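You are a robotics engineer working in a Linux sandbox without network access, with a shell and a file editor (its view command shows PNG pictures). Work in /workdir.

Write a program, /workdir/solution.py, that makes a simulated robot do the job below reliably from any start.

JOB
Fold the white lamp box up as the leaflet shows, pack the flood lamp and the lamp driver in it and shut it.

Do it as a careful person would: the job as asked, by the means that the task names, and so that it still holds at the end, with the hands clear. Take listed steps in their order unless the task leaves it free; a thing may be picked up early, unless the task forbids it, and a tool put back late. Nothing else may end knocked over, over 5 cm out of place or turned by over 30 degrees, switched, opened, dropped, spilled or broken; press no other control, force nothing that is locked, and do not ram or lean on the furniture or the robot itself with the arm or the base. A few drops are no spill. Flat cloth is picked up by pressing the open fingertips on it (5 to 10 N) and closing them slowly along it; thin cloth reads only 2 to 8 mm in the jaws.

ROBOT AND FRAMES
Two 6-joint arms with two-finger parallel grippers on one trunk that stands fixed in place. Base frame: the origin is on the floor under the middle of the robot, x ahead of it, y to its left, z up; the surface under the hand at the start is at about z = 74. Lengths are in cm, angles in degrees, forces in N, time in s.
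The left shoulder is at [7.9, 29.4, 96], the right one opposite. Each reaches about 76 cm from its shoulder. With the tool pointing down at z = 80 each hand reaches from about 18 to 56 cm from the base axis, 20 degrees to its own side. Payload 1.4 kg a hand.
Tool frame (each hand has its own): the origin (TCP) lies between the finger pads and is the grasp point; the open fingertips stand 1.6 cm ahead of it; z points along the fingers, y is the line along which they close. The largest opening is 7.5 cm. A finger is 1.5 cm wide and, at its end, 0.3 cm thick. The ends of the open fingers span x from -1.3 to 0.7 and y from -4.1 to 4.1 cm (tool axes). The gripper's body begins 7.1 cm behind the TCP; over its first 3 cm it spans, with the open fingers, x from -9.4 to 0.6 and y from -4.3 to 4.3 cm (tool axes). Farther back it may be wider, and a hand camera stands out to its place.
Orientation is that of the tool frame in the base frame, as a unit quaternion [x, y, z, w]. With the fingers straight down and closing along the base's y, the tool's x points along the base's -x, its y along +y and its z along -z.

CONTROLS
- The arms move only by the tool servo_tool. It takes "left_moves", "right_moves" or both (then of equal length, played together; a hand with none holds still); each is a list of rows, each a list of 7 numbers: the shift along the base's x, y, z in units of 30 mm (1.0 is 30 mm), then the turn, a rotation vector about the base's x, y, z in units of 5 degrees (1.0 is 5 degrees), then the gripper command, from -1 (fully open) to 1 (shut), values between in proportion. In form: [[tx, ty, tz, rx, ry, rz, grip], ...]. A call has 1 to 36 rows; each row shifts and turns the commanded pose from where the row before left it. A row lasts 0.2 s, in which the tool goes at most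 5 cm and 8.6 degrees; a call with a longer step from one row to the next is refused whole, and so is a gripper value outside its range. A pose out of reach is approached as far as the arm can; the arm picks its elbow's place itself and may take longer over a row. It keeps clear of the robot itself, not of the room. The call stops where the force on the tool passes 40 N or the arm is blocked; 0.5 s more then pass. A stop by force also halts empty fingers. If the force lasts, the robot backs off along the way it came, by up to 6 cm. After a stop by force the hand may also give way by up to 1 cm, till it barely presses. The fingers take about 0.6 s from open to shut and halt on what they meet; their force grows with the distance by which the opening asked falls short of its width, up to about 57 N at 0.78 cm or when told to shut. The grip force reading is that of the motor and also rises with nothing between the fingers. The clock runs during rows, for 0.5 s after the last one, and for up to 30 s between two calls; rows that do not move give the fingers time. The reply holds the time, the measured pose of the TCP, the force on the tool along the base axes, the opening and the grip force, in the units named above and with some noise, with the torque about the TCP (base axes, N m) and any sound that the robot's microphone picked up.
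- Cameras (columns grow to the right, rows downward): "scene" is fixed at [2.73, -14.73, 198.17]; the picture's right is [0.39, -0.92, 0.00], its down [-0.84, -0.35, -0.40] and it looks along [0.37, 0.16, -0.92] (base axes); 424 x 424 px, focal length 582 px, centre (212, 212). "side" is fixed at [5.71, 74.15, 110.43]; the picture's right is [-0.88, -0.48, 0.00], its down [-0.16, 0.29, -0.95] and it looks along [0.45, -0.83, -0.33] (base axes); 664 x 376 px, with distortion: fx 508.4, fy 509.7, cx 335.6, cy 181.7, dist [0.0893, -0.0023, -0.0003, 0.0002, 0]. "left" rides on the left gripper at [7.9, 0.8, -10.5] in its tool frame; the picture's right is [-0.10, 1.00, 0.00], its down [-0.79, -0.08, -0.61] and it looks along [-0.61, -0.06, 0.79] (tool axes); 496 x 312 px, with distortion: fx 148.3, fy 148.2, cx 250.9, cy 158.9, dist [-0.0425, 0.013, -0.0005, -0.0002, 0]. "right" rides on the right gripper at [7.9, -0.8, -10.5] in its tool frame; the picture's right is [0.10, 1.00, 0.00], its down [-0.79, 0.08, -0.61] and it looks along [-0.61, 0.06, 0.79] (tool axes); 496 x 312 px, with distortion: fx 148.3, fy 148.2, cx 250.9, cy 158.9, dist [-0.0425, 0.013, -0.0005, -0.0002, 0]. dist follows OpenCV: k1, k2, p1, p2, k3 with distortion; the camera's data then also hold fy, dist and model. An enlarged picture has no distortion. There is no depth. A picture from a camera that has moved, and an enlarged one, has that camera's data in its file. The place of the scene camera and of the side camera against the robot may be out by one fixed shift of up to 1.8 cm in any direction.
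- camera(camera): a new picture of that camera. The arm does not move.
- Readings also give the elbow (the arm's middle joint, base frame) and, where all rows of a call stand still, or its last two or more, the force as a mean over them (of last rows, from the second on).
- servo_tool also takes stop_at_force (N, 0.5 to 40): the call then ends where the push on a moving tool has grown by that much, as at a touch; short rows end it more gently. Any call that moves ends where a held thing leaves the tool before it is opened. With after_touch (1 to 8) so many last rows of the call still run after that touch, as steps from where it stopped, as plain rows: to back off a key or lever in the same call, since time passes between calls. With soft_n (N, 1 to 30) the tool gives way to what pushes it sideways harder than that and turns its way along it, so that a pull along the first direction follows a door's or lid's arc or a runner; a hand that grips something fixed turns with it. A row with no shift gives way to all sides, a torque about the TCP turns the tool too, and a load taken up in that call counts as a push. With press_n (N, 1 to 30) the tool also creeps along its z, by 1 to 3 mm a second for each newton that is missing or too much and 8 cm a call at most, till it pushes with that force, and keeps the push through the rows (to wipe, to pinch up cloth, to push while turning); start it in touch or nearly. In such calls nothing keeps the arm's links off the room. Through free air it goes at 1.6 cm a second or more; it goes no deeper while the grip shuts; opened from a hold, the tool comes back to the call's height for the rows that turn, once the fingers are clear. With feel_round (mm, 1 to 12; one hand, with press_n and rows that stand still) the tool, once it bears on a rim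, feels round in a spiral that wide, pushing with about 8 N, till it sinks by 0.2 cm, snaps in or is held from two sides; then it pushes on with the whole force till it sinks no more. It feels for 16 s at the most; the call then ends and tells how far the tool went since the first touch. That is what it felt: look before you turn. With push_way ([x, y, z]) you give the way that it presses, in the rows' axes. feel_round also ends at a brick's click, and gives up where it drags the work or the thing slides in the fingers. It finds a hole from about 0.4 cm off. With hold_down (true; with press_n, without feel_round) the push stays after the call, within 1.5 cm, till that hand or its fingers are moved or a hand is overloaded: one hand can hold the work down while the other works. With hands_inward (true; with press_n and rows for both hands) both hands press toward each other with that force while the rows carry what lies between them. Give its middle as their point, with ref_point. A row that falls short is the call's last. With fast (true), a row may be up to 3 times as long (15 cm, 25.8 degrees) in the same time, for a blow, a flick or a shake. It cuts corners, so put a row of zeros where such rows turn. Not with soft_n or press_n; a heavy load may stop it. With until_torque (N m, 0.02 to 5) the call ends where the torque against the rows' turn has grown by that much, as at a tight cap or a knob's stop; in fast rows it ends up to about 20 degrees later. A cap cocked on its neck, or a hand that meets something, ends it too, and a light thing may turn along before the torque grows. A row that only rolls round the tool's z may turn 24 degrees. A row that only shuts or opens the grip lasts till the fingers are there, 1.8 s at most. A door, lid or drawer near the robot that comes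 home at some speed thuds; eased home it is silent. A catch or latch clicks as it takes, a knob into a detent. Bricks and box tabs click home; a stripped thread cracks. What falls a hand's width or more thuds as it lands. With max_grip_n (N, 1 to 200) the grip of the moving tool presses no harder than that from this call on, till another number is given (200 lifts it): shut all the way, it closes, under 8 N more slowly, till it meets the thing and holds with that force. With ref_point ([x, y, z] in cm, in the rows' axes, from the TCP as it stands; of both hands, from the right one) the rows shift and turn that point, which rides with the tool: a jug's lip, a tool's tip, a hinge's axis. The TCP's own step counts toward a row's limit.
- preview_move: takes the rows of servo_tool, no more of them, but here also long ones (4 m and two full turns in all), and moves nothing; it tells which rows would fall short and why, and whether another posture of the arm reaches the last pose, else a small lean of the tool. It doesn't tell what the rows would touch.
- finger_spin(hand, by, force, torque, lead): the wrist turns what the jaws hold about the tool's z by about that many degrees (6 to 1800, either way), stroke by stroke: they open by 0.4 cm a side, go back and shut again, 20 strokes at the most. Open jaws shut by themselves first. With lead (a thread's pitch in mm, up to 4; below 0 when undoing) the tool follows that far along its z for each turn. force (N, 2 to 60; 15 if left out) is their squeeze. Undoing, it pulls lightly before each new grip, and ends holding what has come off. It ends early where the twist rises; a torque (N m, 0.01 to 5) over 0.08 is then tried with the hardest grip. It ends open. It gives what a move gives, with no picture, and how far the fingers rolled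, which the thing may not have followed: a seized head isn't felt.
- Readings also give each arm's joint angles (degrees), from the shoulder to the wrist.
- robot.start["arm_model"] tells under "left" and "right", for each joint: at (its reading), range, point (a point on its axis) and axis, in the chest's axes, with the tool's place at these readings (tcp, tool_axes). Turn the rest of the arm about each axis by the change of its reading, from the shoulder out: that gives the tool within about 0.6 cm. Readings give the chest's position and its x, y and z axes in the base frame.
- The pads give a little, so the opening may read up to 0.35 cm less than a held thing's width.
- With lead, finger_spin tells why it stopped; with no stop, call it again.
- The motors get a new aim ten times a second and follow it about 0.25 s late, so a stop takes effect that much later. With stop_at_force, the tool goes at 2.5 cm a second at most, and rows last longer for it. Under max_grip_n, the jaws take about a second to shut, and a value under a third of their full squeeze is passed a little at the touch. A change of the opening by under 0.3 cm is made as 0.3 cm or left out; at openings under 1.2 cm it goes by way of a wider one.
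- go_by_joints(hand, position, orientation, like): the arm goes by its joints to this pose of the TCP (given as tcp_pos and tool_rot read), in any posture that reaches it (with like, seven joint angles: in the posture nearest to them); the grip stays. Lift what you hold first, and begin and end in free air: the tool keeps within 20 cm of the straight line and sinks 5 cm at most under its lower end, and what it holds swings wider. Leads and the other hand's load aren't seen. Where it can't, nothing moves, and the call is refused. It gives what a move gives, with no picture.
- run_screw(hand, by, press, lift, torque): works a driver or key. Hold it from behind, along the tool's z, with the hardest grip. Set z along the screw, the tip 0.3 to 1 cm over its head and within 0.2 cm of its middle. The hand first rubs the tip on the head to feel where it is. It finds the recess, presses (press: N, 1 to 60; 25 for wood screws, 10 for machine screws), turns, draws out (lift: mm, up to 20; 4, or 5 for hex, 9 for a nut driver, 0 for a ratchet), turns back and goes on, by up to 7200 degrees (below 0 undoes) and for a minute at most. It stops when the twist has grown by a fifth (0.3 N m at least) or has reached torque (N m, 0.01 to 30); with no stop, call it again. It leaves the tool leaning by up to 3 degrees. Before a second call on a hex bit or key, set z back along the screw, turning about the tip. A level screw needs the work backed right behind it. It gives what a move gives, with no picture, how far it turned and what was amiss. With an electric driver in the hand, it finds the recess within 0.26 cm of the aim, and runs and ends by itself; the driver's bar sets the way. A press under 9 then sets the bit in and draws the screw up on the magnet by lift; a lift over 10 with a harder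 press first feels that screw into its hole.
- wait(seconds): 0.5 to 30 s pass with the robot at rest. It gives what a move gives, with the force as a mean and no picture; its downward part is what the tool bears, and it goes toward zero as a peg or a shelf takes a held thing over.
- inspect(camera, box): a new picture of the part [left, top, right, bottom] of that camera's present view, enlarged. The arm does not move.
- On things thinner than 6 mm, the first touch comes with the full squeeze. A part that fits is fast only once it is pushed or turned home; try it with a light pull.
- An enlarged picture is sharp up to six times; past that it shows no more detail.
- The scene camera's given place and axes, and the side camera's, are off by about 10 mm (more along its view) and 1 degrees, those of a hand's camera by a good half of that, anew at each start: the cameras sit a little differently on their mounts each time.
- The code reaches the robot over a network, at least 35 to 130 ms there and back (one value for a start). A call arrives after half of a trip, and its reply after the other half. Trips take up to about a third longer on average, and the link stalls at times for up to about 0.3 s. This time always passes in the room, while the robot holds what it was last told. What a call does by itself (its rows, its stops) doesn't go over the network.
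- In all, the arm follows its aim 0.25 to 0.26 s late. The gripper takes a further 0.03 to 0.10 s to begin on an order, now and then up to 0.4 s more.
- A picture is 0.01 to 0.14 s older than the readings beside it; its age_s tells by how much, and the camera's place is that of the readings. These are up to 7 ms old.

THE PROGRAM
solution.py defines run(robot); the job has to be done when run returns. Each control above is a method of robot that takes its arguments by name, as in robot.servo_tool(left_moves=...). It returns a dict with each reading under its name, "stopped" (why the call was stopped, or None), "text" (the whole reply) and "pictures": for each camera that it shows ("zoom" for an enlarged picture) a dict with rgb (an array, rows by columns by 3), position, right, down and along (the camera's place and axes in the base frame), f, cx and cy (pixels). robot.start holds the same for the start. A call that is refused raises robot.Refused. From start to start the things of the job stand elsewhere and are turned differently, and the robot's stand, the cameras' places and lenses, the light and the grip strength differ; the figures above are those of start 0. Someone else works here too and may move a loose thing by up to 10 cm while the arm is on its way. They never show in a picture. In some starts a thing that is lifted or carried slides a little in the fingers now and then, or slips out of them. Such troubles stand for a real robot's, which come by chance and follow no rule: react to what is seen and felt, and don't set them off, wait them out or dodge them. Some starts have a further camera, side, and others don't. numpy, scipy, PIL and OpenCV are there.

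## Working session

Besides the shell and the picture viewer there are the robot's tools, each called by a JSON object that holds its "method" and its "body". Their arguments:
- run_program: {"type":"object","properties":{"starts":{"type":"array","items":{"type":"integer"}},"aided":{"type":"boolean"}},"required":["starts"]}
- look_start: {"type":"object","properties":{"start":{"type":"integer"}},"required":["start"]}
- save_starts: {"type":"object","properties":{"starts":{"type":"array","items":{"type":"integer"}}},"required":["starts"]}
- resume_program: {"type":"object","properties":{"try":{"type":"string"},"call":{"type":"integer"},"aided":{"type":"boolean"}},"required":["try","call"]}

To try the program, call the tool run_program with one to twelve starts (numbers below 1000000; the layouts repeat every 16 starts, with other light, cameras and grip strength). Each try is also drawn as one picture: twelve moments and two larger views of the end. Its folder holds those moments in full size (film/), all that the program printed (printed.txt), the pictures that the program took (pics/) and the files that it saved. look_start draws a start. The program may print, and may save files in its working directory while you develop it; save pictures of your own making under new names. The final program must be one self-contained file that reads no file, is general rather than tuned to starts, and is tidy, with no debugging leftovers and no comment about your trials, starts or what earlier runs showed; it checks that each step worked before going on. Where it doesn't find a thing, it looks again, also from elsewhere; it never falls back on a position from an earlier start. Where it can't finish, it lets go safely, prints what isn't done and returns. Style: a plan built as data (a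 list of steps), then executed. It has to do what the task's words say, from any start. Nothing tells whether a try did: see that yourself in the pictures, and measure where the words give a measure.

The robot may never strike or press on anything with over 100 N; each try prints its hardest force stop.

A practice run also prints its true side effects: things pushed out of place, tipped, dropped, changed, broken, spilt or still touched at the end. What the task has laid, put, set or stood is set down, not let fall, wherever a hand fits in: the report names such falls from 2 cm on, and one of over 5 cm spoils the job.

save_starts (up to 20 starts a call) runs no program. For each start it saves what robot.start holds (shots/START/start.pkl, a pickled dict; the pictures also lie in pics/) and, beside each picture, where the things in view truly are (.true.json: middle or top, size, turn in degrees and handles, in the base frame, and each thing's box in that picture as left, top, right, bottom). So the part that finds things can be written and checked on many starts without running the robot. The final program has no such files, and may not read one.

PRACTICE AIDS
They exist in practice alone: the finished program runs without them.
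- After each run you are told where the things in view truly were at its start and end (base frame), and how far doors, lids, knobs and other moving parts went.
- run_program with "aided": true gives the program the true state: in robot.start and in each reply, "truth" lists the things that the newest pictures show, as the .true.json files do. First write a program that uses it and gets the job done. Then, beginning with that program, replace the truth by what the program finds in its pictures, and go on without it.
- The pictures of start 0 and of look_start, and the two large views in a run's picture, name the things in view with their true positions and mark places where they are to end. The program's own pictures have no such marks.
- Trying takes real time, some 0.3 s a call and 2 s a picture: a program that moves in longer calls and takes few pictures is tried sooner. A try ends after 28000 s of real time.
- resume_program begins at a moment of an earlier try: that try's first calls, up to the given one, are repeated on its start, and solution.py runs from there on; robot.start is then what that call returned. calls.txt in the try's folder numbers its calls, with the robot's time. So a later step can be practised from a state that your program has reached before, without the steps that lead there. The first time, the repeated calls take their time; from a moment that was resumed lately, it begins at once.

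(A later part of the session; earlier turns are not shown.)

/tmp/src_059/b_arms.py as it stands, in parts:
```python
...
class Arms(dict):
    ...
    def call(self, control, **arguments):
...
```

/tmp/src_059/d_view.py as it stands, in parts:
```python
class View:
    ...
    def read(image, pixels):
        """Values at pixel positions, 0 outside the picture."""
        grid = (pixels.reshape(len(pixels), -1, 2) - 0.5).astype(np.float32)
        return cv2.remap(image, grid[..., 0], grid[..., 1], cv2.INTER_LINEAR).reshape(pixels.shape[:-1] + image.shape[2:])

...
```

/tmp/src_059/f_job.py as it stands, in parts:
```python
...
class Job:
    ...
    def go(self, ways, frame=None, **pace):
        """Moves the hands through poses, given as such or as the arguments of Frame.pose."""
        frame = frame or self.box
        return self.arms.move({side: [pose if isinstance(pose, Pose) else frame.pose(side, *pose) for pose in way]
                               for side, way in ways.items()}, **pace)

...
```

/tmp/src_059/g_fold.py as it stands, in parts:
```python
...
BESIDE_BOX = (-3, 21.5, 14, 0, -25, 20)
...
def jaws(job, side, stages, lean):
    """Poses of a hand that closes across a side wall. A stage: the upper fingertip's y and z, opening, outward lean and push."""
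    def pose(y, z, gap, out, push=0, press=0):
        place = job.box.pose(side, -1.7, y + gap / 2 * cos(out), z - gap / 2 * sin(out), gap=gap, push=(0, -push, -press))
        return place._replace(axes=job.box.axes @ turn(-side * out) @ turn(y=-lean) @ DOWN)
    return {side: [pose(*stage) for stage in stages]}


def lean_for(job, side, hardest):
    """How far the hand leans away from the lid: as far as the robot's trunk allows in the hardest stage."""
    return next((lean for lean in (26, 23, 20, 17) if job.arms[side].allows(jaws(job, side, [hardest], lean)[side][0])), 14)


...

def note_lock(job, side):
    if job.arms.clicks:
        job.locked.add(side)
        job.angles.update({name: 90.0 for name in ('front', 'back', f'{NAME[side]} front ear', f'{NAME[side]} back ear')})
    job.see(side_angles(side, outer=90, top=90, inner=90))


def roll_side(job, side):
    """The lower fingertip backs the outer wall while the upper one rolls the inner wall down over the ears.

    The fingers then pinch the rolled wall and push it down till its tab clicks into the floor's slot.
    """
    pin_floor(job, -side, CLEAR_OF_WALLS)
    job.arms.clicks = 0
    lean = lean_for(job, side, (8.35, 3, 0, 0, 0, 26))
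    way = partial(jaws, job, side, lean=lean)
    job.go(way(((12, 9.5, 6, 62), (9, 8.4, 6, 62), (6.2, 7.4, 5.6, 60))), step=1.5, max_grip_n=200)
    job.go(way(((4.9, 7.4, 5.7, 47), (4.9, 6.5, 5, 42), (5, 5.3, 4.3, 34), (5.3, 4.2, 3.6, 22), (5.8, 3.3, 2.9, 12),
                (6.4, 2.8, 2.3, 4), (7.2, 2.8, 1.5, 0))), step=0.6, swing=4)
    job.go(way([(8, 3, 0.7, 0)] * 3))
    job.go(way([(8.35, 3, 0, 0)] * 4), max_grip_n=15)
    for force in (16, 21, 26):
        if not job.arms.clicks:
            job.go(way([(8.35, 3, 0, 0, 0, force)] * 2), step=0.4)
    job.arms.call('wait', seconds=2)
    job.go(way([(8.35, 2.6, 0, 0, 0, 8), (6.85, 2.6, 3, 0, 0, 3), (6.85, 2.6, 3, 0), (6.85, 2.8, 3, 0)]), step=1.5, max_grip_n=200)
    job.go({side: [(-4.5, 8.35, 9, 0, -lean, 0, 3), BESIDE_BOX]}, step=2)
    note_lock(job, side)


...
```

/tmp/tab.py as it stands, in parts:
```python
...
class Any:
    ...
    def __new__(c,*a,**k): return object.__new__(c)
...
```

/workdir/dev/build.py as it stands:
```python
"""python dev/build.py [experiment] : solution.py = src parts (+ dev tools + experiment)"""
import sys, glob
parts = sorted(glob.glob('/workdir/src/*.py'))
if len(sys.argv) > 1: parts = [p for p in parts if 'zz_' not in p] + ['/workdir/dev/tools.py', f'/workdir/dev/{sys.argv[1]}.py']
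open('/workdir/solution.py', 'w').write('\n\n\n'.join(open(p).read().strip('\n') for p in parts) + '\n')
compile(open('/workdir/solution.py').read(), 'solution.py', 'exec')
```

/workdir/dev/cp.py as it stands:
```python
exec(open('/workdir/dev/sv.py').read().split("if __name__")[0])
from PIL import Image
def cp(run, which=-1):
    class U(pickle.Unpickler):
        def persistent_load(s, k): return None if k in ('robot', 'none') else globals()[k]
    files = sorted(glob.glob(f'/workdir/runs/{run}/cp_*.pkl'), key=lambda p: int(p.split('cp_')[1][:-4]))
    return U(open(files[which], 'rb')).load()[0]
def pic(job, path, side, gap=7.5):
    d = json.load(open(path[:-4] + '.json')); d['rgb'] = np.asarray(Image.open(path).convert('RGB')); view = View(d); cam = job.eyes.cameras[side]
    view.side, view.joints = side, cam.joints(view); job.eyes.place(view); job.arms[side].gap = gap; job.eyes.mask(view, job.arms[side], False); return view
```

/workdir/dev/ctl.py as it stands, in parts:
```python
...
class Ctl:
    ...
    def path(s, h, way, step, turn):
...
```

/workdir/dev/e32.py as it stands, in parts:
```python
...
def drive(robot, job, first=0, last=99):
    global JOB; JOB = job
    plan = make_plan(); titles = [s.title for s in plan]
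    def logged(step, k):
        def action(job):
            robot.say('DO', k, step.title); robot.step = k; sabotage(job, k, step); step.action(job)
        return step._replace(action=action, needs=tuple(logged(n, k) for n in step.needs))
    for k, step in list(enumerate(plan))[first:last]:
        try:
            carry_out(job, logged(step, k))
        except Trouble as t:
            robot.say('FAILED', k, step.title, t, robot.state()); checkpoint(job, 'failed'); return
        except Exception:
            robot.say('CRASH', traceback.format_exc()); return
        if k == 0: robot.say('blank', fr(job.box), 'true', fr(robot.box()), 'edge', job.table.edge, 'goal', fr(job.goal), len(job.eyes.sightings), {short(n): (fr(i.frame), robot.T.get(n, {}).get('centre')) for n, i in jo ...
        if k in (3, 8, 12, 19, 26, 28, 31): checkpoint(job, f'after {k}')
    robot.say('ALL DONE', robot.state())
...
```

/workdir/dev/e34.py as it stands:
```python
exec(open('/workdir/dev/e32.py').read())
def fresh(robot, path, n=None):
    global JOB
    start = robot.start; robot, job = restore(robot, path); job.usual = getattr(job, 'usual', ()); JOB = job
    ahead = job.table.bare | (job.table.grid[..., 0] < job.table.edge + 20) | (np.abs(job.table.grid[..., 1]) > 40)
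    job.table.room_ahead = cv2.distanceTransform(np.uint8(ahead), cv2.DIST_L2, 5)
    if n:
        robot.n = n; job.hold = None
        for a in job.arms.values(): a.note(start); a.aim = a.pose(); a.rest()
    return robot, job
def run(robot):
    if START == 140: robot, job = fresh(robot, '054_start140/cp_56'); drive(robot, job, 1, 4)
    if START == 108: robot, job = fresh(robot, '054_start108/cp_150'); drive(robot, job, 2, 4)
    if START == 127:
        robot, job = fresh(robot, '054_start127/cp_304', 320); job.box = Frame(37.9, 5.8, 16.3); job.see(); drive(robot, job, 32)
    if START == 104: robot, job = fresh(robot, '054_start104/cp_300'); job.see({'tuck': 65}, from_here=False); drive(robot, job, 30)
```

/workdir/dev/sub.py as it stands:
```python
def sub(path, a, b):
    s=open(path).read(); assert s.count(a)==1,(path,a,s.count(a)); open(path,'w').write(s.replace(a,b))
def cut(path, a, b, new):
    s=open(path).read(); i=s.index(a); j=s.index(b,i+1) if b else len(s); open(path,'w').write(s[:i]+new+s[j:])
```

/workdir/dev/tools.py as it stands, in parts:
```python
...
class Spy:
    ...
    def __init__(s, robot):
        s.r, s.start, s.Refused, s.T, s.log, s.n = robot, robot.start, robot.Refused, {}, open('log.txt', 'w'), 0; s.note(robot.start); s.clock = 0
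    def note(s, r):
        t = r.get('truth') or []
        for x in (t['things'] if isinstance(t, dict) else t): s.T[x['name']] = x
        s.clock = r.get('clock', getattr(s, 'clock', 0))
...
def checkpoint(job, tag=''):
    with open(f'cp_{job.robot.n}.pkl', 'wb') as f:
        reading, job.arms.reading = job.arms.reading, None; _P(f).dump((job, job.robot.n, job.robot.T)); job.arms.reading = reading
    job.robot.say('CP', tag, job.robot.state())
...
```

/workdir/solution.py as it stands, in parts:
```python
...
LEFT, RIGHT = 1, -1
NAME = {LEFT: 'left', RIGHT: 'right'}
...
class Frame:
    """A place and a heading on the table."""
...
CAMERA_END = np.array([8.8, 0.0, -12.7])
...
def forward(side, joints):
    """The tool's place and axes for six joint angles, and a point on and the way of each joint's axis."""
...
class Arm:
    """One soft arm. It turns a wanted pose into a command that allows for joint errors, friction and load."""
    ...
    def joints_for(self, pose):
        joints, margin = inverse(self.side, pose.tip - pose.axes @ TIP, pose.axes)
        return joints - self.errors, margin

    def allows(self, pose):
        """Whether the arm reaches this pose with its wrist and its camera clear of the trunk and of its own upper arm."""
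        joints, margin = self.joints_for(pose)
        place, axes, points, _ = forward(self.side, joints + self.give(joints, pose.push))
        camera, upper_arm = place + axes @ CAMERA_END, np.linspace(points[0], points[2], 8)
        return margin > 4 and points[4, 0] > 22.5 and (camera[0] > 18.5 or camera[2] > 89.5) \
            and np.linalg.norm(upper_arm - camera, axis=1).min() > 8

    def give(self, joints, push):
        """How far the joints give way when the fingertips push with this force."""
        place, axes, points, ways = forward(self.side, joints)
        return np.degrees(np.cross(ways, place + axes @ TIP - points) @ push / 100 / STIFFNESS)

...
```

```bash
cd /workdir; grep " CP " runs/060_start204/log.txt | cut -c1-40; python - <<'E'
exec(open('dev/sub.py').read())
sub('dev/e32.py',"        if k in (3, 8, 12, 19, 26, 28, 31): checkpoint(job, f'after {k}')","        if k >= 2 and robot.n != getattr(robot, 'last_cp', None): checkpoint(job, f'after {k}'); robot.last_cp = robot.n")
sub('dev/tools.py',"s.note(robot.start); s.clock = 0","s.note(robot.start); s.clock = 0; s.last_cp = None")
sub('src/g_fold.py',"""    job.go(way([(8.35, 3, 0, 0)] * 4), max_grip_n=15)
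    for force in (16, 21, 26):
        if not job.arms.clicks:
            job.go(way([(8.35, 3, 0, 0, 0, force)] * 2), step=0.4)
""","""    job.go(way([(8.35, 3, 0, 0)] * 4), max_grip_n=15)
    for force, grip in ((16, 15), (21, 15), (26, 15), (31, 22), (36, 30)):
        if not job.arms.clicks:
            job.go(way([(8.35, 3, 0, 0, 0, force)] * 3), step=0.4, max_grip_n=grip)
""")
E
cat > dev/e35.py <<'E'
exec(open('/workdir/dev/e34.py').read())
def run(robot):
    robot, job = fresh(robot, '060_start204/cp_144'); drive(robot, job, 13, 20)
E
python dev/build.py e35; ls -la runs/060_start204/cp_*
```

```text
64:74s CP after 3 box 36.3 4.0 -86 t0 
113:189s CP after 8 box 41.5 -0.6 1 t0 f
144:264s CP after 12 box 41.5 -0.5 1 t0 
285:573s CP failed box 40.6 -0.8 -5 t0 f
-rw-r--r-- 1 agent agent 415619 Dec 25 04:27 runs/060_start204/cp_113.pkl
-rw-r--r-- 1 agent agent 415903 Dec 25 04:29 runs/060_start204/cp_144.pkl
-rw-r--r-- 1 agent agent 411268 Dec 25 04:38 runs/060_start204/cp_285.pkl
-rw-r--r-- 1 agent agent 410896 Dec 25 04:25 runs/060_start204/cp_64.pkl
```

{"method": "resume_program", "body": {"try": "060_start204", "call": 144, "aided": true}}

```text
start 204: the program ran to its end; ended at 392 s after 66 calls; force stops 1, the hardest at 40 N; side effects: sales box is still touched; sales box front is still touched; picture: runs/061_start204/film.png
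truly, at the start (base frame, cm): white lamp box middle [27.2, -3.7, 74.1], turned -135.0 degrees; flood lamp middle [20.9, 25.4, 75.2], turned -16.0 degrees; white lamp box inside top [27.5, -4.0, 74.2], turned -135.0 degrees; lamp driver middle [24.5, -43.1, 74.9], turned 148.0 degrees; white lamp box left front ear middle [28.9, 9.5, 74.1], turned to -0.0 degrees (shut 90.0, open 0.0); white lamp box right lid wing middle [31.8, -22.3, 74.1], turned to 0.0 degrees (shut 90.0, open 0.0); white lamp box front wall middle [21.4, 2.0, 74.1], turned to 0.0 degrees (shut 90.0, open 0.0); white lamp box left outer wall middle [35.4, 4.6, 74.1], turned to -0.0 degrees (shut 90.0, open 0.0); white lamp box left wall top middle [37.8, 7.0, 74.1], turned to -0.0 degrees (shut 90.0, open 0.0); white lamp box tuck flap middle [44.3, -20.6, 74.1], turned to -0.0 degrees (shut 90.0, open 0.0); white lamp box right back ear middle [25.5, -16.9, 74.1], turned to 0.0 degrees (shut 90.0, open 0.0); white lamp box lid middle [38.8, -15.1, 74.1], turned to -0.0 degrees (shut 90.0, open 0.0); white lamp box left inner wall middle [40.1, 9.3, 74.1], turned to -0.0 degrees (shut 90.0, open 0.0); white lamp box left back ear middle [40.4, -1.8, 74.1], turned to 0.0 degrees (shut 90.0, open 0.0); white lamp box back wall middle [33.1, -9.5, 74.1], turned to -0.0 degrees (shut 90.0, open 0.0); white lamp box right front ear middle [14.1, -5.6, 74.1], turned to -0.0 degrees (shut 90.0, open 0.0)
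truly, at the end (base frame, cm): white lamp box middle [40.4, -0.7, 74.1], turned -96.0 degrees; flood lamp middle [41.9, 33.0, 75.2], turned 2.0 degrees; white lamp box inside top [40.8, -0.8, 74.2], turned -96.0 degrees; lamp driver middle [41.9, -33.7, 74.9], turned -179.0 degrees; white lamp box left front ear middle [38.3, 7.7, 77.1], turned to 94.9 degrees (shut 90.0, open 0.0); white lamp box left back ear middle [44.2, 7.2, 77.1], turned to 91.6 degrees (shut 90.0, open 0.0); white lamp box front wall middle [35.2, -0.2, 77.2], turned to 87.9 degrees (shut 90.0, open 0.0); white lamp box left outer wall middle [41.6, 10.9, 74.1], turned to 0.4 degrees (shut 90.0, open 0.0); white lamp box back wall middle [45.6, -1.3, 77.2], turned to 87.8 degrees (shut 90.0, open 0.0); white lamp box left wall top middle [41.9, 14.2, 74.1], turned to -0.1 degrees (shut 90.0, open 0.0); white lamp box lid middle [46.0, -1.3, 85.3], turned to -0.5 degrees (shut 90.0, open 0.0); white lamp box left lid wing middle [47.0, 8.7, 85.3], turned to 0.5 degrees (shut 90.0, open 0.0); white lamp box right front ear middle [36.6, -8.8, 77.1], turned to 89.4 degrees (shut 90.0, open 0.0); white lamp box left inner wall middle [42.3, 17.5, 74.2], turned to -0.0 degrees (shut 90.0, open 0.0); white lamp box right outer wall middle [39.5, -9.3, 77.2], turned to 89.6 degrees (shut 90.0, open 0.0); white lamp box right back ear middle [42.5, -9.4, 77.1], turned to 89.4 degrees (shut 90.0, open 0.0)
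truly, parts that move: white lamp box left front ear turns from 90 (shut) to 0 (open) degrees: -0 at the start, -19.8 to 169.4 on the way, 94.9 at the end; white lamp box right lid wing turns from 90 (shut) to 0 (open) degrees: 0 at the start, -0.2 to 0.3 on the way, -0.2 at the end; white lamp box front wall turns from 90 (shut) to 0 (open) degrees: 0 at the start, 0 to 149.7 on the way, 87.9 at the end; white lamp box left outer wall turns from 90 (shut) to 0 (open) degrees: -0 at the start, -0 to 0.5 on the way, 0.4 at the end; white lamp box left wall top turns from 90 (shut) to 0 (open) degrees: -0 at the start, -0.1 to -0 on the way, -0.1 at the end; white lamp box tuck flap turns from 90 (shut) to 0 (open) degrees: -0 at the start, -0 to 75.3 on the way, 3.6 at the end; white lamp box right back ear turns from 90 (shut) to 0 (open) degrees: 0 at the start, -27.1 to 152.4 on the way, 89.4 at the end; white lamp box lid turns from 90 (shut) to 0 (open) degrees: -0 at the start, -2.2 to 2.4 on the way, -0.5 at the end
```

```bash
cd /workdir; cat > /tmp/rl.sh <<'E'
awk -v a=" DO ${2:-18}" -v b=" DO ${3:-2[0-2]}" '$0~a{f=1} $0~b{f=0} f' runs/$1/log.txt | sed -E 's/ (tuck|lfe|lbe|lw|rw|lid)=-?[0-9]+//g; s/box [0-9.]+ -?[0-9.]+ //; s/  +/ /g' | grep -v SEE | cut -c1-170
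E
sh /tmp/rl.sh 061_start204 16
```

```text
167:312s DO 16 raise the right side wall
168:316s r[ -2.3 -19. 2.4]e[-0.3 0.2 0.1]F[1 0 0] -2 t0 front=89 back=90 rfe=97 rbe=85 ri=35
169:318s r[ -2. -18.5 2.8]e[0. 0.6 0.5]F[ 0 -2 3] -2 t0 front=89 back=90 rfe=97 rbe=85 ri=43
170:321s r[ -3.3 -15.3 8.8]e[-1.3 -0.5 -0.2]F[ 1 0 -1] -4 t7 front=89 back=82 rfe=97 rbe=85 ro=43 rt=2 ri=24
171:323s TEXT stopped in row 3 (left hand): the force on the tool passed its limit at 40 N (the readings are from after the stop); the commanded pose is now the measured 
172:324s l[-1.3 4. -0.1]e[-1. 0.2 -0.3]F[-2 0 18] -6 t0 front=86 back=81 rfe=97 rbe=85 ro=41 rt=1 ri=19
173:325s r[ -1.6 -17.7 12.6]e[ 0.3 -0.6 0.4]F[1 0 0] -6 t0 front=86 back=81 rfe=97 rbe=85 ro=41 rt=1 ri=19
175:325s SAW (39.5,-0.5,-5.4) err -0.3 0.2 1.0 0.000/0.83
175:325s CP after 16 -6 t0 front=86 back=81 rfe=97 rbe=85 ro=41 rt=1 ri=19
175:325s DO 17 crease the top of the right side wall
177:332s r[ -2.3 -15.5 3.8]e[-0.6 0.1 -0.5]F[-1 0 0] -6 t0 front=86 back=81 rfe=97 rbe=85 ro=41 rt=1 ri=19
178:334s r[-1.4 -6.5 7.7]e[0.3 0.1 0.7]F[-1 -2 2] -6 t0 front=86 back=81 rfe=98 rbe=93 ro=91 rt=1 ri=60
179:337s r[-2. -6.1 5.5]e[-0.2 0.5 -0.6]F[ 4 -1 20] -6 t0 front=86 back=81 rfe=98 rbe=92 ro=91 rt=1 ri=54
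181:344s r[ -2. -10.9 8.9]e[-0.3 0.2 -0.1]F[ 0 0 -1] -6 t0 front=86 back=82 rfe=97 rbe=85 ro=51 rt=1 ri=46
183:344s SAW (39.4,-0.6,-5.6) err -0.3 0.1 0.8 0.000/0.86
183:344s CP after 17 -6 t0 front=86 back=82 rfe=97 rbe=85 ro=51 rt=45 ri=46
183:344s DO 18 roll the right side wall over the ears
184:349s r[-1.5 -7.6 5.2]e[ 0.2 -0. 0.2]F[-1 -1 0] -6 t0 front=86 back=82 rfe=97 rbe=89 ro=86 rt=44 ri=46
185:353s r[-1.7 -8. 2.9]e[ 0. -0.1 0.1]F[ 0 -2 -1] -6 t0 front=86 back=82 rfe=90 rbe=90 ro=90 rt=79 ri=92
186:354s r[-1.5 -8.5 3. ]e[ 0.1 -0.1 -0. ]F[ 2 3 -2] -6 t0 front=86 back=82 rfe=90 rbe=90 ro=90 rt=72 ri=108
187:356s r[-1.6 -8.5 3. ]e[ 0.1 -0.1 -0. ]F[1 1 0] -6 t0 front=86 back=82 rfe=90 rbe=90 ro=90 rt=71 ri=109
188:358s r[-1.9 -8.6 2.6]e[-0.3 -0.2 -0.4]F[ 0 1 14] -6 t0 front=86 back=82 rfe=90 rbe=90 ro=90 rt=71 ri=109
189:360s r[-2.1 -8.6 2.6]e[-0.4 -0.2 -0.4]F[ 0 1 18] -6 t0 front=86 back=82 rfe=90 rbe=90 ro=90 rt=71 ri=109
190:361s r[-2.3 -8.8 2.4]e[-0.6 -0.4 -0.6]F[ 3 1 21] -6 t0 front=86 back=82 rfe=90 rbe=90 ro=90 rt=72 ri=108
191:362s TEXT right hand out of reach, approached as far as the arm can: row 2 (row 2: the arm would meet the robot's body; short by 0.7 cm and 1.0 degrees)
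192:363s TEXT right hand out of reach, approached as far as the arm can: row 1 (row 1: the arm would meet the robot's body; short by 0.8 cm and 1.0 degrees)
193:364s TEXT right hand out of reach, approached as far as the arm can: row 1 (row 1: the arm would meet the robot's body; short by 0.8 cm and 1.0 degrees)
193:364s r[-2.5 -8.9 2. ]e[-0.8 -0.5 -1. ]F[ 2 2 23] -6 t0 front=86 back=83 rfe=90 rbe=90 ro=90 rt=80 ri=100
194:365s TEXT right hand out of reach, approached as far as the arm can: row 1 (row 1: the arm would meet the robot's body; short by 1.9 cm and 3.0 degrees)
195:366s TEXT right hand out of reach, approached as far as the arm can: row 1 (row 1: the arm would meet the robot's body; short by 2.9 cm and 5.0 degrees)
196:366s TEXT right hand out of reach, approached as far as the arm can: row 1 (row 1: the arm would meet the robot's body; short by 2.9 cm and 5.0 degrees)
197:367s TEXT right hand out of reach, approached as far as the arm can: row 1 (row 1: the arm would meet the robot's body; short by 3.0 cm and 5.0 degrees)
197:367s r[-2.5 -8.9 2.1]e[-0.8 -0.4 -0.9]F[ 2 3 24] -6 t0 front=86 back=83 rfe=90 rbe=90 ro=90 rt=81 ri=100
199:372s r[-1.6 -8.4 3.1]e[ 0.1 -0. 0.3]F[ 1 0 -1] -6 t0 front=86 back=83 rfe=89 rbe=89 ro=90 rt=79 ri=100
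200:375s r[ -3.1 -21.7 13.9]e[-0.1 -0.2 -0.1]F[1 0 0] -6 t0 front=86 back=83 rfe=89 rbe=89 ro=90 rt=79 ri=100
202:375s SAW (39.4,-0.6,-5.6) err -0.3 0.2 0.8 rfe+6 ri+7 0.000/0.82
202:375s CP after 18 -6 t0 front=86 back=83 rfe=89 rbe=89 ro=90 rt=79 ri=100
202:375s DO 19 lock the right side wall
204:381s r[-1.9 -6.7 8.1]e[-0.2 -0. 0.1]F[-1 0 1] -6 t0 front=86 back=83 rfe=89 rbe=89 ro=90 rt=79 ri=100
205:384s TEXT heard: click
205:384s r[-2.5 -7. 5.3]e[-0.9 -0.3 -0.8]F[-3 -5 25] -6 t0 front=86 back=83 rfe=91 rbe=91 ro=90 rt=88 ri=91
207:390s r[ -1.6 -11. 8.9]e[ 0.1 0. -0.1]F[ 1 0 -1] -6 t0 front=88 back=88 rfe=89 rbe=89 ro=90 rt=94 ri=85
208:392s r[ -2.7 -21.1 14.4]e[0.4 0.4 0.4]F[ 0 -1 -1] -6 t0 front=88 back=88 rfe=89 rbe=89 ro=90 rt=94 ri=85
210:392s SAW (39.3,-0.4,-6.0) err -0.4 0.3 0.4 0.000/0.83
210:392s CP after 19 -6 t0 front=88 back=88 rfe=89 rbe=89 ro=90 rt=94 ri=85
210:392s ALL DONE -6 t0 front=88 back=88 rfe=89 rbe=89 ro=90 rt=94 ri=85
```

```bash
cd /workdir; python - <<'E'
exec(open('dev/sub.py').read())
sub('src/g_fold.py',"lean = lean_for(job, side, (8.35, 3, 0, 0, 0, 26))","lean = lean_for(job, side, (8.35, 3, 0, 0, 0, 36))")
E
python dev/build.py; cat > /tmp/l.py <<'E'
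import sys; sys.path.insert(0,'/workdir')
from solution import *
class J: pass
for x in (38,39,39.4,40,41):
  for yaw in (-6,0,6):
    j=J(); j.box=Frame(x,-0.6,yaw); j.arms={}
    for s in NAME:
        a=Arm.__new__(Arm); a.side=s; a.errors=np.zeros(6); j.arms[s]=a
    print(x,yaw,[[lean_for(j,s,(8.35,3,0,0,0,f)) for f in (26,31,36)] for s in (RIGHT,LEFT)])
j.box=Frame(39.4,-0.6,-5.6); a=j.arms[RIGHT]
for lean in (26,23,20,17):
  for f in (26,31,36):
    p=jaws(j,RIGHT,[(8.35,3,0,0,0,f)],lean)[RIGHT][0]; q=a.joints_for(p)[0]; g=a.give(q,p.push); pl,ax,pts,_=forward(RIGHT,q+g)
    print(lean,f,g.round(1),(pl+ax@CAMERA_END).round(1),pts[4].round(1), a.allows(p))
E
python /tmp/l.py
```

```text
38 -6 [[20, 17, 14], [23, 20, 20]]
38 0 [[20, 17, 17], [20, 17, 17]]
38 6 [[23, 20, 17], [20, 17, 14]]
39 -6 [[20, 20, 17], [26, 23, 20]]
39 0 [[23, 20, 20], [23, 20, 20]]
39 6 [[26, 23, 20], [23, 20, 17]]
39.4 -6 [[23, 20, 17], [26, 23, 23]]
39.4 0 [[23, 23, 20], [23, 23, 20]]
39.4 6 [[26, 23, 20], [23, 20, 17]]
40 -6 [[23, 23, 20], [26, 26, 23]]
40 0 [[26, 23, 20], [26, 23, 20]]
40 6 [[26, 26, 23], [23, 23, 20]]
41 -6 [[26, 23, 23], [26, 26, 26]]
41 0 [[26, 26, 23], [26, 26, 23]]
41 6 [[26, 26, 26], [26, 23, 23]]
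26 26 [ 0.   6.6  4.4  7.9 -4.   0. ] [ 17.9 -10.8  84.3] [ 30.2 -10.5  90.2] False
26 31 [ 0.   7.9  5.2  9.4 -4.7  0. ] [ 17.  -11.4  84.2] [ 29.6 -11.   89.4] False
26 36 [ 0.   9.1  6.1 11.  -5.5  0. ] [ 16.1 -12.1  84.1] [ 29.  -11.4  88.6] False
23 26 [ 0.   6.6  4.3  6.6 -3.   0. ] [ 18.8 -10.5  84.7] [ 31.4 -10.4  90.4] True
23 31 [ 0.   7.9  5.2  7.8 -3.6  0. ] [ 18.  -11.1  84.5] [ 30.8 -10.8  89.5] False
23 36 [ 0.   9.1  6.   9.1 -4.1  0. ] [ 17.2 -11.6  84.4] [ 30.2 -11.2  88.7] False
20 26 [ 0.   6.6  4.2  5.2 -2.   0. ] [ 19.9 -10.2  85.1] [ 32.5 -10.3  90.4] True
20 31 [ 0.   7.9  5.   6.2 -2.4  0. ] [ 19.1 -10.7  84.8] [ 32.  -10.6  89.6] True
20 36 [ 0.   9.1  5.9  7.2 -2.8  0. ] [ 18.3 -11.2  84.6] [ 31.4 -11.1  88.7] False
17 26 [ 0.   6.6  4.1  3.7 -1.1  0. ] [20.9 -9.9 85.4] [ 33.7 -10.2  90.5] True
17 31 [ 0.   7.9  4.9  4.4 -1.3  0. ] [ 20.2 -10.4  85. ] [ 33.2 -10.5  89.6] True
17 36 [ 0.   9.2  5.7  5.1 -1.5  0. ] [ 19.5 -10.8  84.7] [ 32.7 -10.9  88.7] True
```

```bash
cd /workdir; python - <<'E'
exec(open('dev/sub.py').read())
cut('src/g_fold.py',"    lean = lean_for(job, side, (8.35, 3, 0, 0, 0, 36))","    note_lock(job, side)\n\n\ndef press_home","""    lean = lean_for(job, side, (8.35, 3, 0, 0, 0, 26))
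    way = partial(jaws, job, side, lean=lean)
    job.go(way(((12, 9.5, 6, 62), (9, 8.4, 6, 62), (6.2, 7.4, 5.6, 60))), step=1.5, max_grip_n=200)
    job.go(way(((4.9, 7.4, 5.7, 47), (4.9, 6.5, 5, 42), (5, 5.3, 4.3, 34), (5.3, 4.2, 3.6, 22), (5.8, 3.3, 2.9, 12),
                (6.4, 2.8, 2.3, 4), (7.2, 2.8, 1.5, 0))), step=0.6, swing=4)
    job.go(way([(8, 3, 0.7, 0)] * 3))
    job.go(way([(8.35, 3, 0, 0)] * 4), max_grip_n=15)
    for force, grip in ((16, 15), (21, 15), (26, 15), (31, 22), (36, 30)):
        if not job.arms.clicks:
            pushing = (8.35, 3, 0, 0, 0, force)
            job.go(way([pushing] * 3, lean=min(lean, lean_for(job, side, pushing))), step=0.4, max_grip_n=grip)
    job.arms.call('wait', seconds=2)
    job.go(way([(8.35, 2.6, 0, 0, 0, 8), (6.85, 2.6, 3, 0, 0, 3), (6.85, 2.6, 3, 0), (6.85, 2.8, 3, 0)]), step=1.5, max_grip_n=200)
    job.go({side: [(-4.5, 8.35, 9, 0, -lean, 0, 3), BESIDE_BOX]}, step=2)
""")
E
grep -n "note_lock" src/g_fold.py; sed -n '/^def roll_side/,/^def press_home/p' src/g_fold.py | tail -12
cat > dev/e35.py <<'E'
exec(open('/workdir/dev/e34.py').read())
def run(robot):
    robot, job = fresh(robot, '061_start204/cp_183'); drive(robot, job, 18, 20)
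E
python dev/build.py e35
```

```text
263:def note_lock(job, side):
291:    note_lock(job, side)
302:    note_lock(job, side)
    job.go(way([(8.35, 3, 0, 0)] * 4), max_grip_n=15)
    for force, grip in ((16, 15), (21, 15), (26, 15), (31, 22), (36, 30)):
        if not job.arms.clicks:
            pushing = (8.35, 3, 0, 0, 0, force)
            job.go(way([pushing] * 3, lean=min(lean, lean_for(job, side, pushing))), step=0.4, max_grip_n=grip)
    job.arms.call('wait', seconds=2)
    job.go(way([(8.35, 2.6, 0, 0, 0, 8), (6.85, 2.6, 3, 0, 0, 3), (6.85, 2.6, 3, 0), (6.85, 2.8, 3, 0)]), step=1.5, max_grip_n=200)
    job.go({side: [(-4.5, 8.35, 9, 0, -lean, 0, 3), BESIDE_BOX]}, step=2)
    note_lock(job, side)


def press_home(job, side):
```

{"method": "resume_program", "body": {"try": "061_start204", "call": 183, "aided": true}}

```text
start 204: the program ran to its end; ended at 368 s after 14 calls; force stops 1, the hardest at 40 N; side effects: sales box is still touched; sales box front is still touched; picture: runs/062_start204/film.png
truly, at the start (base frame, cm): white lamp box middle [27.2, -3.7, 74.1], turned -135.0 degrees; flood lamp middle [20.9, 25.4, 75.2], turned -16.0 degrees; white lamp box inside top [27.5, -4.0, 74.2], turned -135.0 degrees; lamp driver middle [24.5, -43.1, 74.9], turned 148.0 degrees; white lamp box left front ear middle [28.9, 9.5, 74.1], turned to -0.0 degrees (shut 90.0, open 0.0); white lamp box right lid wing middle [31.8, -22.3, 74.1], turned to 0.0 degrees (shut 90.0, open 0.0); white lamp box front wall middle [21.4, 2.0, 74.1], turned to 0.0 degrees (shut 90.0, open 0.0); white lamp box left outer wall middle [35.4, 4.6, 74.1], turned to -0.0 degrees (shut 90.0, open 0.0); white lamp box left wall top middle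 [37.8, 7.0, 74.1], turned to -0.0 degrees (shut 90.0, open 0.0); white lamp box tuck flap middle [44.3, -20.6, 74.1], turned to -0.0 degrees (shut 90.0, open 0.0); white lamp box right back ear middle [25.5, -16.9, 74.1], turned to 0.0 degrees (shut 90.0, open 0.0); white lamp box lid middle [38.8, -15.1, 74.1], turned to -0.0 degrees (shut 90.0, open 0.0); white lamp box left inner wall middle [40.1, 9.3, 74.1], turned to -0.0 degrees (shut 90.0, open 0.0); white lamp box left back ear middle [40.4, -1.8, 74.1], turned to 0.0 degrees (shut 90.0, open 0.0); white lamp box back wall middle [33.1, -9.5, 74.1], turned to -0.0 degrees (shut 90.0, open 0.0); white lamp box right front ear middle [14.1, -5.6, 74.1], turned to -0.0 degrees (shut 90.0, open 0.0)
truly, at the end (base frame, cm): white lamp box middle [40.4, -0.7, 74.1], turned -96.0 degrees; flood lamp middle [41.9, 33.0, 75.2], turned 2.0 degrees; white lamp box inside top [40.8, -0.8, 74.2], turned -96.0 degrees; lamp driver middle [41.9, -33.7, 74.9], turned -179.0 degrees; white lamp box left front ear middle [38.3, 7.7, 77.1], turned to 94.9 degrees (shut 90.0, open 0.0); white lamp box left back ear middle [44.2, 7.2, 77.1], turned to 91.6 degrees (shut 90.0, open 0.0); white lamp box front wall middle [35.2, -0.2, 77.2], turned to 87.9 degrees (shut 90.0, open 0.0); white lamp box left outer wall middle [41.6, 10.9, 74.1], turned to 0.4 degrees (shut 90.0, open 0.0); white lamp box back wall middle [45.6, -1.3, 77.2], turned to 87.9 degrees (shut 90.0, open 0.0); white lamp box left wall top middle [41.9, 14.2, 74.1], turned to -0.1 degrees (shut 90.0, open 0.0); white lamp box lid middle [45.9, -1.3, 85.3], turned to -0.5 degrees (shut 90.0, open 0.0); white lamp box left lid wing middle [46.9, 8.7, 85.3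], turned to 0.5 degrees (shut 90.0, open 0.0); white lamp box right inner wall middle [39.6, -8.8, 77.3], turned to 91.0 degrees (shut 90.0, open 0.0); white lamp box right front ear middle [36.6, -8.8, 77.1], turned to 89.4 degrees (shut 90.0, open 0.0); white lamp box left inner wall middle [42.2, 17.5, 74.2], turned to -0.0 degrees (shut 90.0, open 0.0); white lamp box right outer wall middle [39.5, -9.3, 77.2], turned to 89.5 degrees (shut 90.0, open 0.0)
truly, parts that move: white lamp box left front ear turns from 90 (shut) to 0 (open) degrees: -0 at the start, -0 to 95.1 on the way, 94.9 at the end; white lamp box right lid wing turns from 90 (shut) to 0 (open) degrees: 0 at the start, -0.2 to 0.3 on the way, -0.2 at the end; white lamp box front wall turns from 90 (shut) to 0 (open) degrees: 0 at the start, 0 to 91 on the way, 87.9 at the end; white lamp box left outer wall turns from 90 (shut) to 0 (open) degrees: -0 at the start, -0 to 0.5 on the way, 0.4 at the end; white lamp box left wall top turns from 90 (shut) to 0 (open) degrees: -0 at the start, -0.1 to -0 on the way, -0.1 at the end; white lamp box tuck flap turns from 90 (shut) to 0 (open) degrees: -0 at the start, -0 to -0 on the way, -0 at the end; white lamp box right back ear turns from 90 (shut) to 0 (open) degrees: 0 at the start, 0 to 93.7 on the way, 89.4 at the end; white lamp box lid turns from 90 (shut) to 0 (open) degrees: -0 at the start, -0.6 to -0 on the way, -0.5 at the end
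```

```bash
cd /workdir; sh /tmp/rl.sh 062_start204 18; ls runs/060_start300/v_29*; ls dev; sed -n 1,60p dev/ts.py
```

```text
183:0s DO 18 roll the right side wall over the ears
184:346s r[-1.6 -7.5 5.4]e[0.2 0.1 0.4]F[0 0 1] -6 t0 front=86 back=82 rfe=97 rbe=89 ro=88 rt=45 ri=46
185:350s r[-1.6 -8. 2.9]e[ 0. -0.1 0.1]F[-1 -2 0] -6 t0 front=86 back=82 rfe=91 rbe=91 ro=90 rt=79 ri=92
186:352s r[-1.5 -8.5 3. ]e[ 0.2 -0.1 -0. ]F[ 3 1 -1] -6 t0 front=86 back=82 rfe=90 rbe=90 ro=90 rt=72 ri=108
187:353s r[-1.5 -8.5 3. ]e[ 0.2 -0.1 -0. ]F[2 1 0] -6 t0 front=86 back=82 rfe=90 rbe=90 ro=90 rt=71 ri=109
188:355s r[-1.9 -8.6 2.7]e[-0.2 -0.2 -0.3]F[ 1 0 15] -6 t0 front=86 back=82 rfe=90 rbe=90 ro=90 rt=72 ri=109
189:356s r[-2.1 -8.6 2.6]e[-0.4 -0.2 -0.4]F[ 1 1 18] -6 t0 front=86 back=82 rfe=90 rbe=90 ro=90 rt=72 ri=109
190:358s r[-2.2 -8.8 2.4]e[-0.6 -0.4 -0.6]F[ 2 3 20] -6 t0 front=86 back=82 rfe=90 rbe=90 ro=90 rt=72 ri=108
191:359s r[-2.4 -8.9 1.9]e[-0.8 -0.5 -1.1]F[ 1 2 24] -6 t0 front=86 back=82 rfe=90 rbe=90 ro=90 rt=83 ri=98
192:361s r[-2.6 -8.9 1.8]e[-0.9 -0.5 -1.2]F[ 0 1 28] -6 t0 front=86 back=83 rfe=90 rbe=90 ro=90 rt=86 ri=95
193:363s TEXT heard: click
194:365s r[-1.8 -8.3 3. ]e[-0.1 0.1 0.2]F[ 0 0 -1] -6 t0 front=88 back=88 rfe=89 rbe=89 ro=90 rt=88 ri=91
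195:368s r[ -3.3 -21.8 13.9]e[-0.3 -0.2 -0.1]F[1 0 0] -6 t0 front=88 back=88 rfe=89 rbe=89 ro=90 rt=88 ri=91
197:368s SAW (39.3,-0.5,-6.1) err -0.4 0.3 0.3 0.000/0.82
197:368s CP after 18 -6 t0 front=88 back=88 rfe=89 rbe=89 ro=90 rt=88 ri=91
197:368s ALL DONE -6 t0 front=88 back=88 rfe=89 rbe=89 ro=90 rt=88 ri=91
runs/060_start300/v_292_left2.pkl
runs/060_start300/v_292_right2.pkl
runs/060_start300/v_297_left1.pkl
runs/060_start300/v_297_right1.pkl
base.py
build.py
clr.py
cp.py
ctl.py
e1.py
e10.py
e11.py
e12.py
e13.py
e14.py
e15.py
e16.py
e17.py
e18.py
e19.py
e2.py
e20.py
e21.py
e22.py
e23.py
e24.py
e25.py
e26.py
e27.py
e28.py
e29.py
e3.py
e30.py
e31.py
e32.py
e32a.py
e33.py
e34.py
e35.py
e4.py
e5.py
e6.py
e7.py
e8.py
e9.py
ev.py
h.py
kin.py
lg.py
mont.py
pnp.py
rep.py
replay.py
rp.py
steps.py
sub.py
sv.py
tk.py
tk_algo.py
tools.py
top.py
ts.py
vw.py
"""python dev/ts.py RUN[:n,n] ... : Job.see replayed on saved pictures (first look only), from the state the program had"""
exec(open('/workdir/dev/cp.py').read())
cv2.setNumThreads(1)
def usual_of(title):
    s = 'left' if 'left' in title else 'right'
    if 'end of the lid' in title: return {'tuck': 36}
    if 'raise the back' in title: return {'back': 43, 'tuck': 8}
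    if 'raise the front' in title: return {'front': 35}
    if 'front and back' in title: return {'front': 82, 'back': 88, **{n: -14 for n in CREASES if 'ear' in n}}
    if ' ear in' in title: return {title[9:-3]: 90}
    if 'front wall upright' in title: return {'front': 89}
    if 'back wall upright' in title: return {'back': 91}
    if 'lift the end' in title: return {f'{s} inner': 32}
    if 'raise the' in title: return {f'{s} outer': 43, f'{s} inner': 16}
    if 'crease' in title: return {f'{s} top': 52, f'{s} inner': 40, f'{s} outer': 49}
    if 'roll' in title or 'lock' in title: return {f'{s} outer': 90, f'{s} top': 90, f'{s} inner': 90}
    if 'wing' in title: return {f'{s} wing': 86}
    if 'tuck' in title: return {'tuck': 65}
    if 'shut' in title: return {'lid': 91, 'tuck': 88}
    return {}
def cases(run):
    L = [l.split() for l in open(f'/workdir/runs/{run}/log.txt') if re.match(r'\d+:\d+s (DO|SAW|FAILED|ALL|  [lr]\[)', l)]
    out, title, step = [], '', 0
    for i, l in enumerate(L):
        if l[1] == 'DO': step, title = int(l[2]), ' '.join(l[3:])
        if l[1] != 'SAW': continue
        n = int(l[0].split(':')[0]); looks = len([w for w in l if re.match(r'\d\.\d+/', w)])
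        final = i + 1 == len(L) or L[i + 1][1] in ('DO', 'FAILED', 'ALL')
        nxt = next((int(m[2]) for m in L[i + 1:] if m[1] == 'DO'), 99)
        k = nxt if final and ('roll' in title or 'lock' in title) else step
        files = sorted((f for f in glob.glob(f'/workdir/runs/{run}/v_*1.pkl') if int(os.path.basename(f)[2:5]) <= n))[-2:]
        out.append(dict(run=run, n=n, step=step, title=title, usual=usual_of(title) if final else {}, locked={s for s, m in ((RIGHT, 19), (LEFT, 26)) if k > m}, files=files))
    return out
class Enough(Exception): pass
JOBS = {}
def replay(c, pictures=False):
    if c['run'] not in JOBS: JOBS[c['run']] = cp(c['run'], 0)
    job = JOBS[c['run']]; views = [load(f) for f in c['files']]; d = views[0].d; T = d['truth']; b = T['white lamp box']
    job.box, job.angles, job.locked = Frame(*d['box']), dict(d['angles']), c['locked']
    true_box = Frame(*d['gauge']).moved(*b['centre'][:2], wrap(b['yaw'] + 90)); true = {**dict.fromkeys(CREASES, 0), **{v: T['white lamp box ' + k]['now'] for k, v in TRUE.items() if 'white lamp box ' + k in T}}
    job.eyes.look = lambda side: views[side == RIGHT]
    def stop(): raise Enough
    job.let_go = stop; fits = []
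    if not hasattr(Fit, '_agrees'): Fit._agrees = Fit.agrees
    Fit.agrees = lambda f: (fits.append(f), f._agrees())[1]
    t = time.process_time(); ok = True
    try: job.see(c['usual'])
    except Enough: ok = False
    fit = fits[-1]; tv = np.r_[true_box.x, true_box.y, true_box.yaw, [true[n] for n in CREASES]]; err = fit.state - tv; err[2] = wrap(err[2])
    for side in ('left', 'right'): i = 3 + CREASES.index(side + ' top'); err[i + 1] += err[i]; err[i] = 0
    r = dict(c, ok=ok, err=err, true=tv, quality=fit.shares(), time=time.process_time() - t, fit=fit if pictures else None, views=views if pictures else None)
    if pictures: r['ims'] = [draw(p.view, Frame(*fit.state[:3]), dict(zip(CREASES, fit.state[3:])), camera=p.view.nudged(p.nudge)) for p in fit.pictures]
    return r
def show(r, limit=8):
    bad = {short(n): f"{r['true'][3 + i]:.0f}{r['err'][3 + i]:+.0f}" for i, n in enumerate(CREASES) if abs(r['err'][3 + i]) > limit}
    if bad or not r['ok'] or np.hypot(*r['err'][:2]) > 1 or abs(r['err'][2]) > 2.5 or r['fit']:
        print(r['run'][:3] + '_' + r['run'][9:], r['n'], 'step', r['step'], 'F' if r['usual'] else ' ', r['err'][:3], *[f'{k}:{v}' for k, v in bad.items()], f"{r['quality'][0]:.3f}/{r['quality'][1]:.2f}", '' if r['ok'] else 'REJECTED')
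if __name__ == '__main__':
    from multiprocessing import Pool
    C, pictures = [], ':' in sys.argv[1]
```

```bash
cd /workdir; export OMP_NUM_THREADS=1; sed -n 60,80p dev/ts.py; python dev/build.py; python dev/ts.py 060_start300:297; cp runs/060_start300/solution.py /tmp/x.py; ls -t /tmp/*.png | head -2
```

```text
    C, pictures = [], ':' in sys.argv[1]
    for a in sys.argv[1:]:
        for d in sorted(glob.glob('/workdir/runs/' + a.split(':')[0])): C += [c for c in cases(os.path.basename(d)) if not pictures or str(c['n']) in a.split(':')[1].split(',')]
    if pictures: R = [replay(c, True) for c in C]; sheet(sum((r['ims'] for r in R), []), 2, 1.5 if len(R) < 4 else 1)
    else:
        with Pool(2) as p: R = p.map(replay, C, 8)
    for r in R: show(r, float(os.environ.get('LIMIT', 8)))
    E = np.array([r['err'] for r in R if r['ok']] or [np.zeros(19)]); print(len(R), 'rms', np.sqrt((E[:, :3] ** 2).mean(0)).round(2), {short(n): round(v, 1) for n, v in zip(CREASES, np.sqrt((E[:, 3:] ** 2).mean(0)))}, f"{np.mean([r['time'] for r in R]):.1f}s")
060_300 297 step 29   [-0.6  1.2 -1. ] tuck:-1+16 0.000/0.53 
1 rms [0.6 1.2 1. ] {'back': np.float64(0.4), 'front': np.float64(0.1), 'lid': np.float64(1.6), 'tuck': np.float64(15.9), 'lfe': np.float64(0.4), 'lbe': np.float64(0.4), 'lw': np.float64(4.8), 'lo': np.float64(0.7), 'lt': np.float64(0.0), 'li': np.float64(0.5), 'rfe': np.float64(0.4), 'rbe': np.float64(0.4), 'rw': np.float64(4.8), 'ro': np.float64(0.7), 'rt': np.float64(0.0), 'ri': np.float64(0.4)} 0.5sls: cannot access '/tmp/*.png': No such file or directory
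```

```bash
cd /workdir; grep -n "def sheet" -A8 dev/cp.py | cut -c1-220
```

```text
(no output)
```

```bash
cd /workdir; grep -rn "def sheet" -A6 dev/*.py | cut -c1-260 | head -20; ls -t *.png out/*.png dev/*.png 2>/dev/null | head -3
```

```text
dev/rep.py:162:    def sheet(s, cols=4, n=16):
dev/rep.py-163-        F = s.frames if len(s.frames) <= n else [s.frames[int(i)] for i in np.linspace(0, len(s.frames) - 1, n)]; F = F + [F[0] * 0] * (-len(F) % cols)
dev/rep.py-164-        Image.fromarray(np.vstack([np.hstack(F[i:i + cols]) for i in range(0, len(F), cols)])).save('/workdir/pics/m.png')
--
dev/sv.py:29:def sheet(ims, cols=4, scale=1):
dev/sv.py-30-    ims = ims + [np.zeros_like(ims[0])] * (-len(ims) % cols)
dev/sv.py-31-    cv2.imwrite('/workdir/pics/m.png', cv2.resize(np.vstack([np.hstack(ims[k:k + cols]) for k in range(0, len(ims), cols)]), None, fx=scale, fy=scale, interpolation=cv2.INTER_AREA))
dev/sv.py-32-if __name__ == '__main__':
dev/sv.py-33-    S = sees(sys.argv[1]); print([(k, s['step']) for k, s in enumerate(S)]); ims = []
dev/sv.py-34-    for k in map(int, sys.argv[2:]):
dev/sv.py-35-        for v in S[k]['views']:
--
dev/vw.py:7:def sheet(ims,cols=3,w=None,out='/workdir/pics/m.png'):
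dev/vw.py-8-    ims=[np.uint8(np.clip(i,0,255)) for i in ims]
dev/vw.py-9-    if w: ims=[cv2.resize(i,(w,int(i.shape[0]*w/i.shape[1])),interpolation=cv2.INTER_AREA) for i in ims]
dev/vw.py-10-    H=max(i.shape[0] for i in ims); W=max(i.shape[1] for i in ims); M=np.zeros((H*-(-len(ims)//cols),W*cols,3),np.uint8)
dev/vw.py-11-    for k,i in enumerate(ims): M[k//cols*H:k//cols*H+i.shape[0],k%cols*W:k%cols*W+i.shape[1]]=i if i.ndim==3 else i[...,None]
dev/vw.py-12-    cv2.imwrite(out,M[...,::-1])
```

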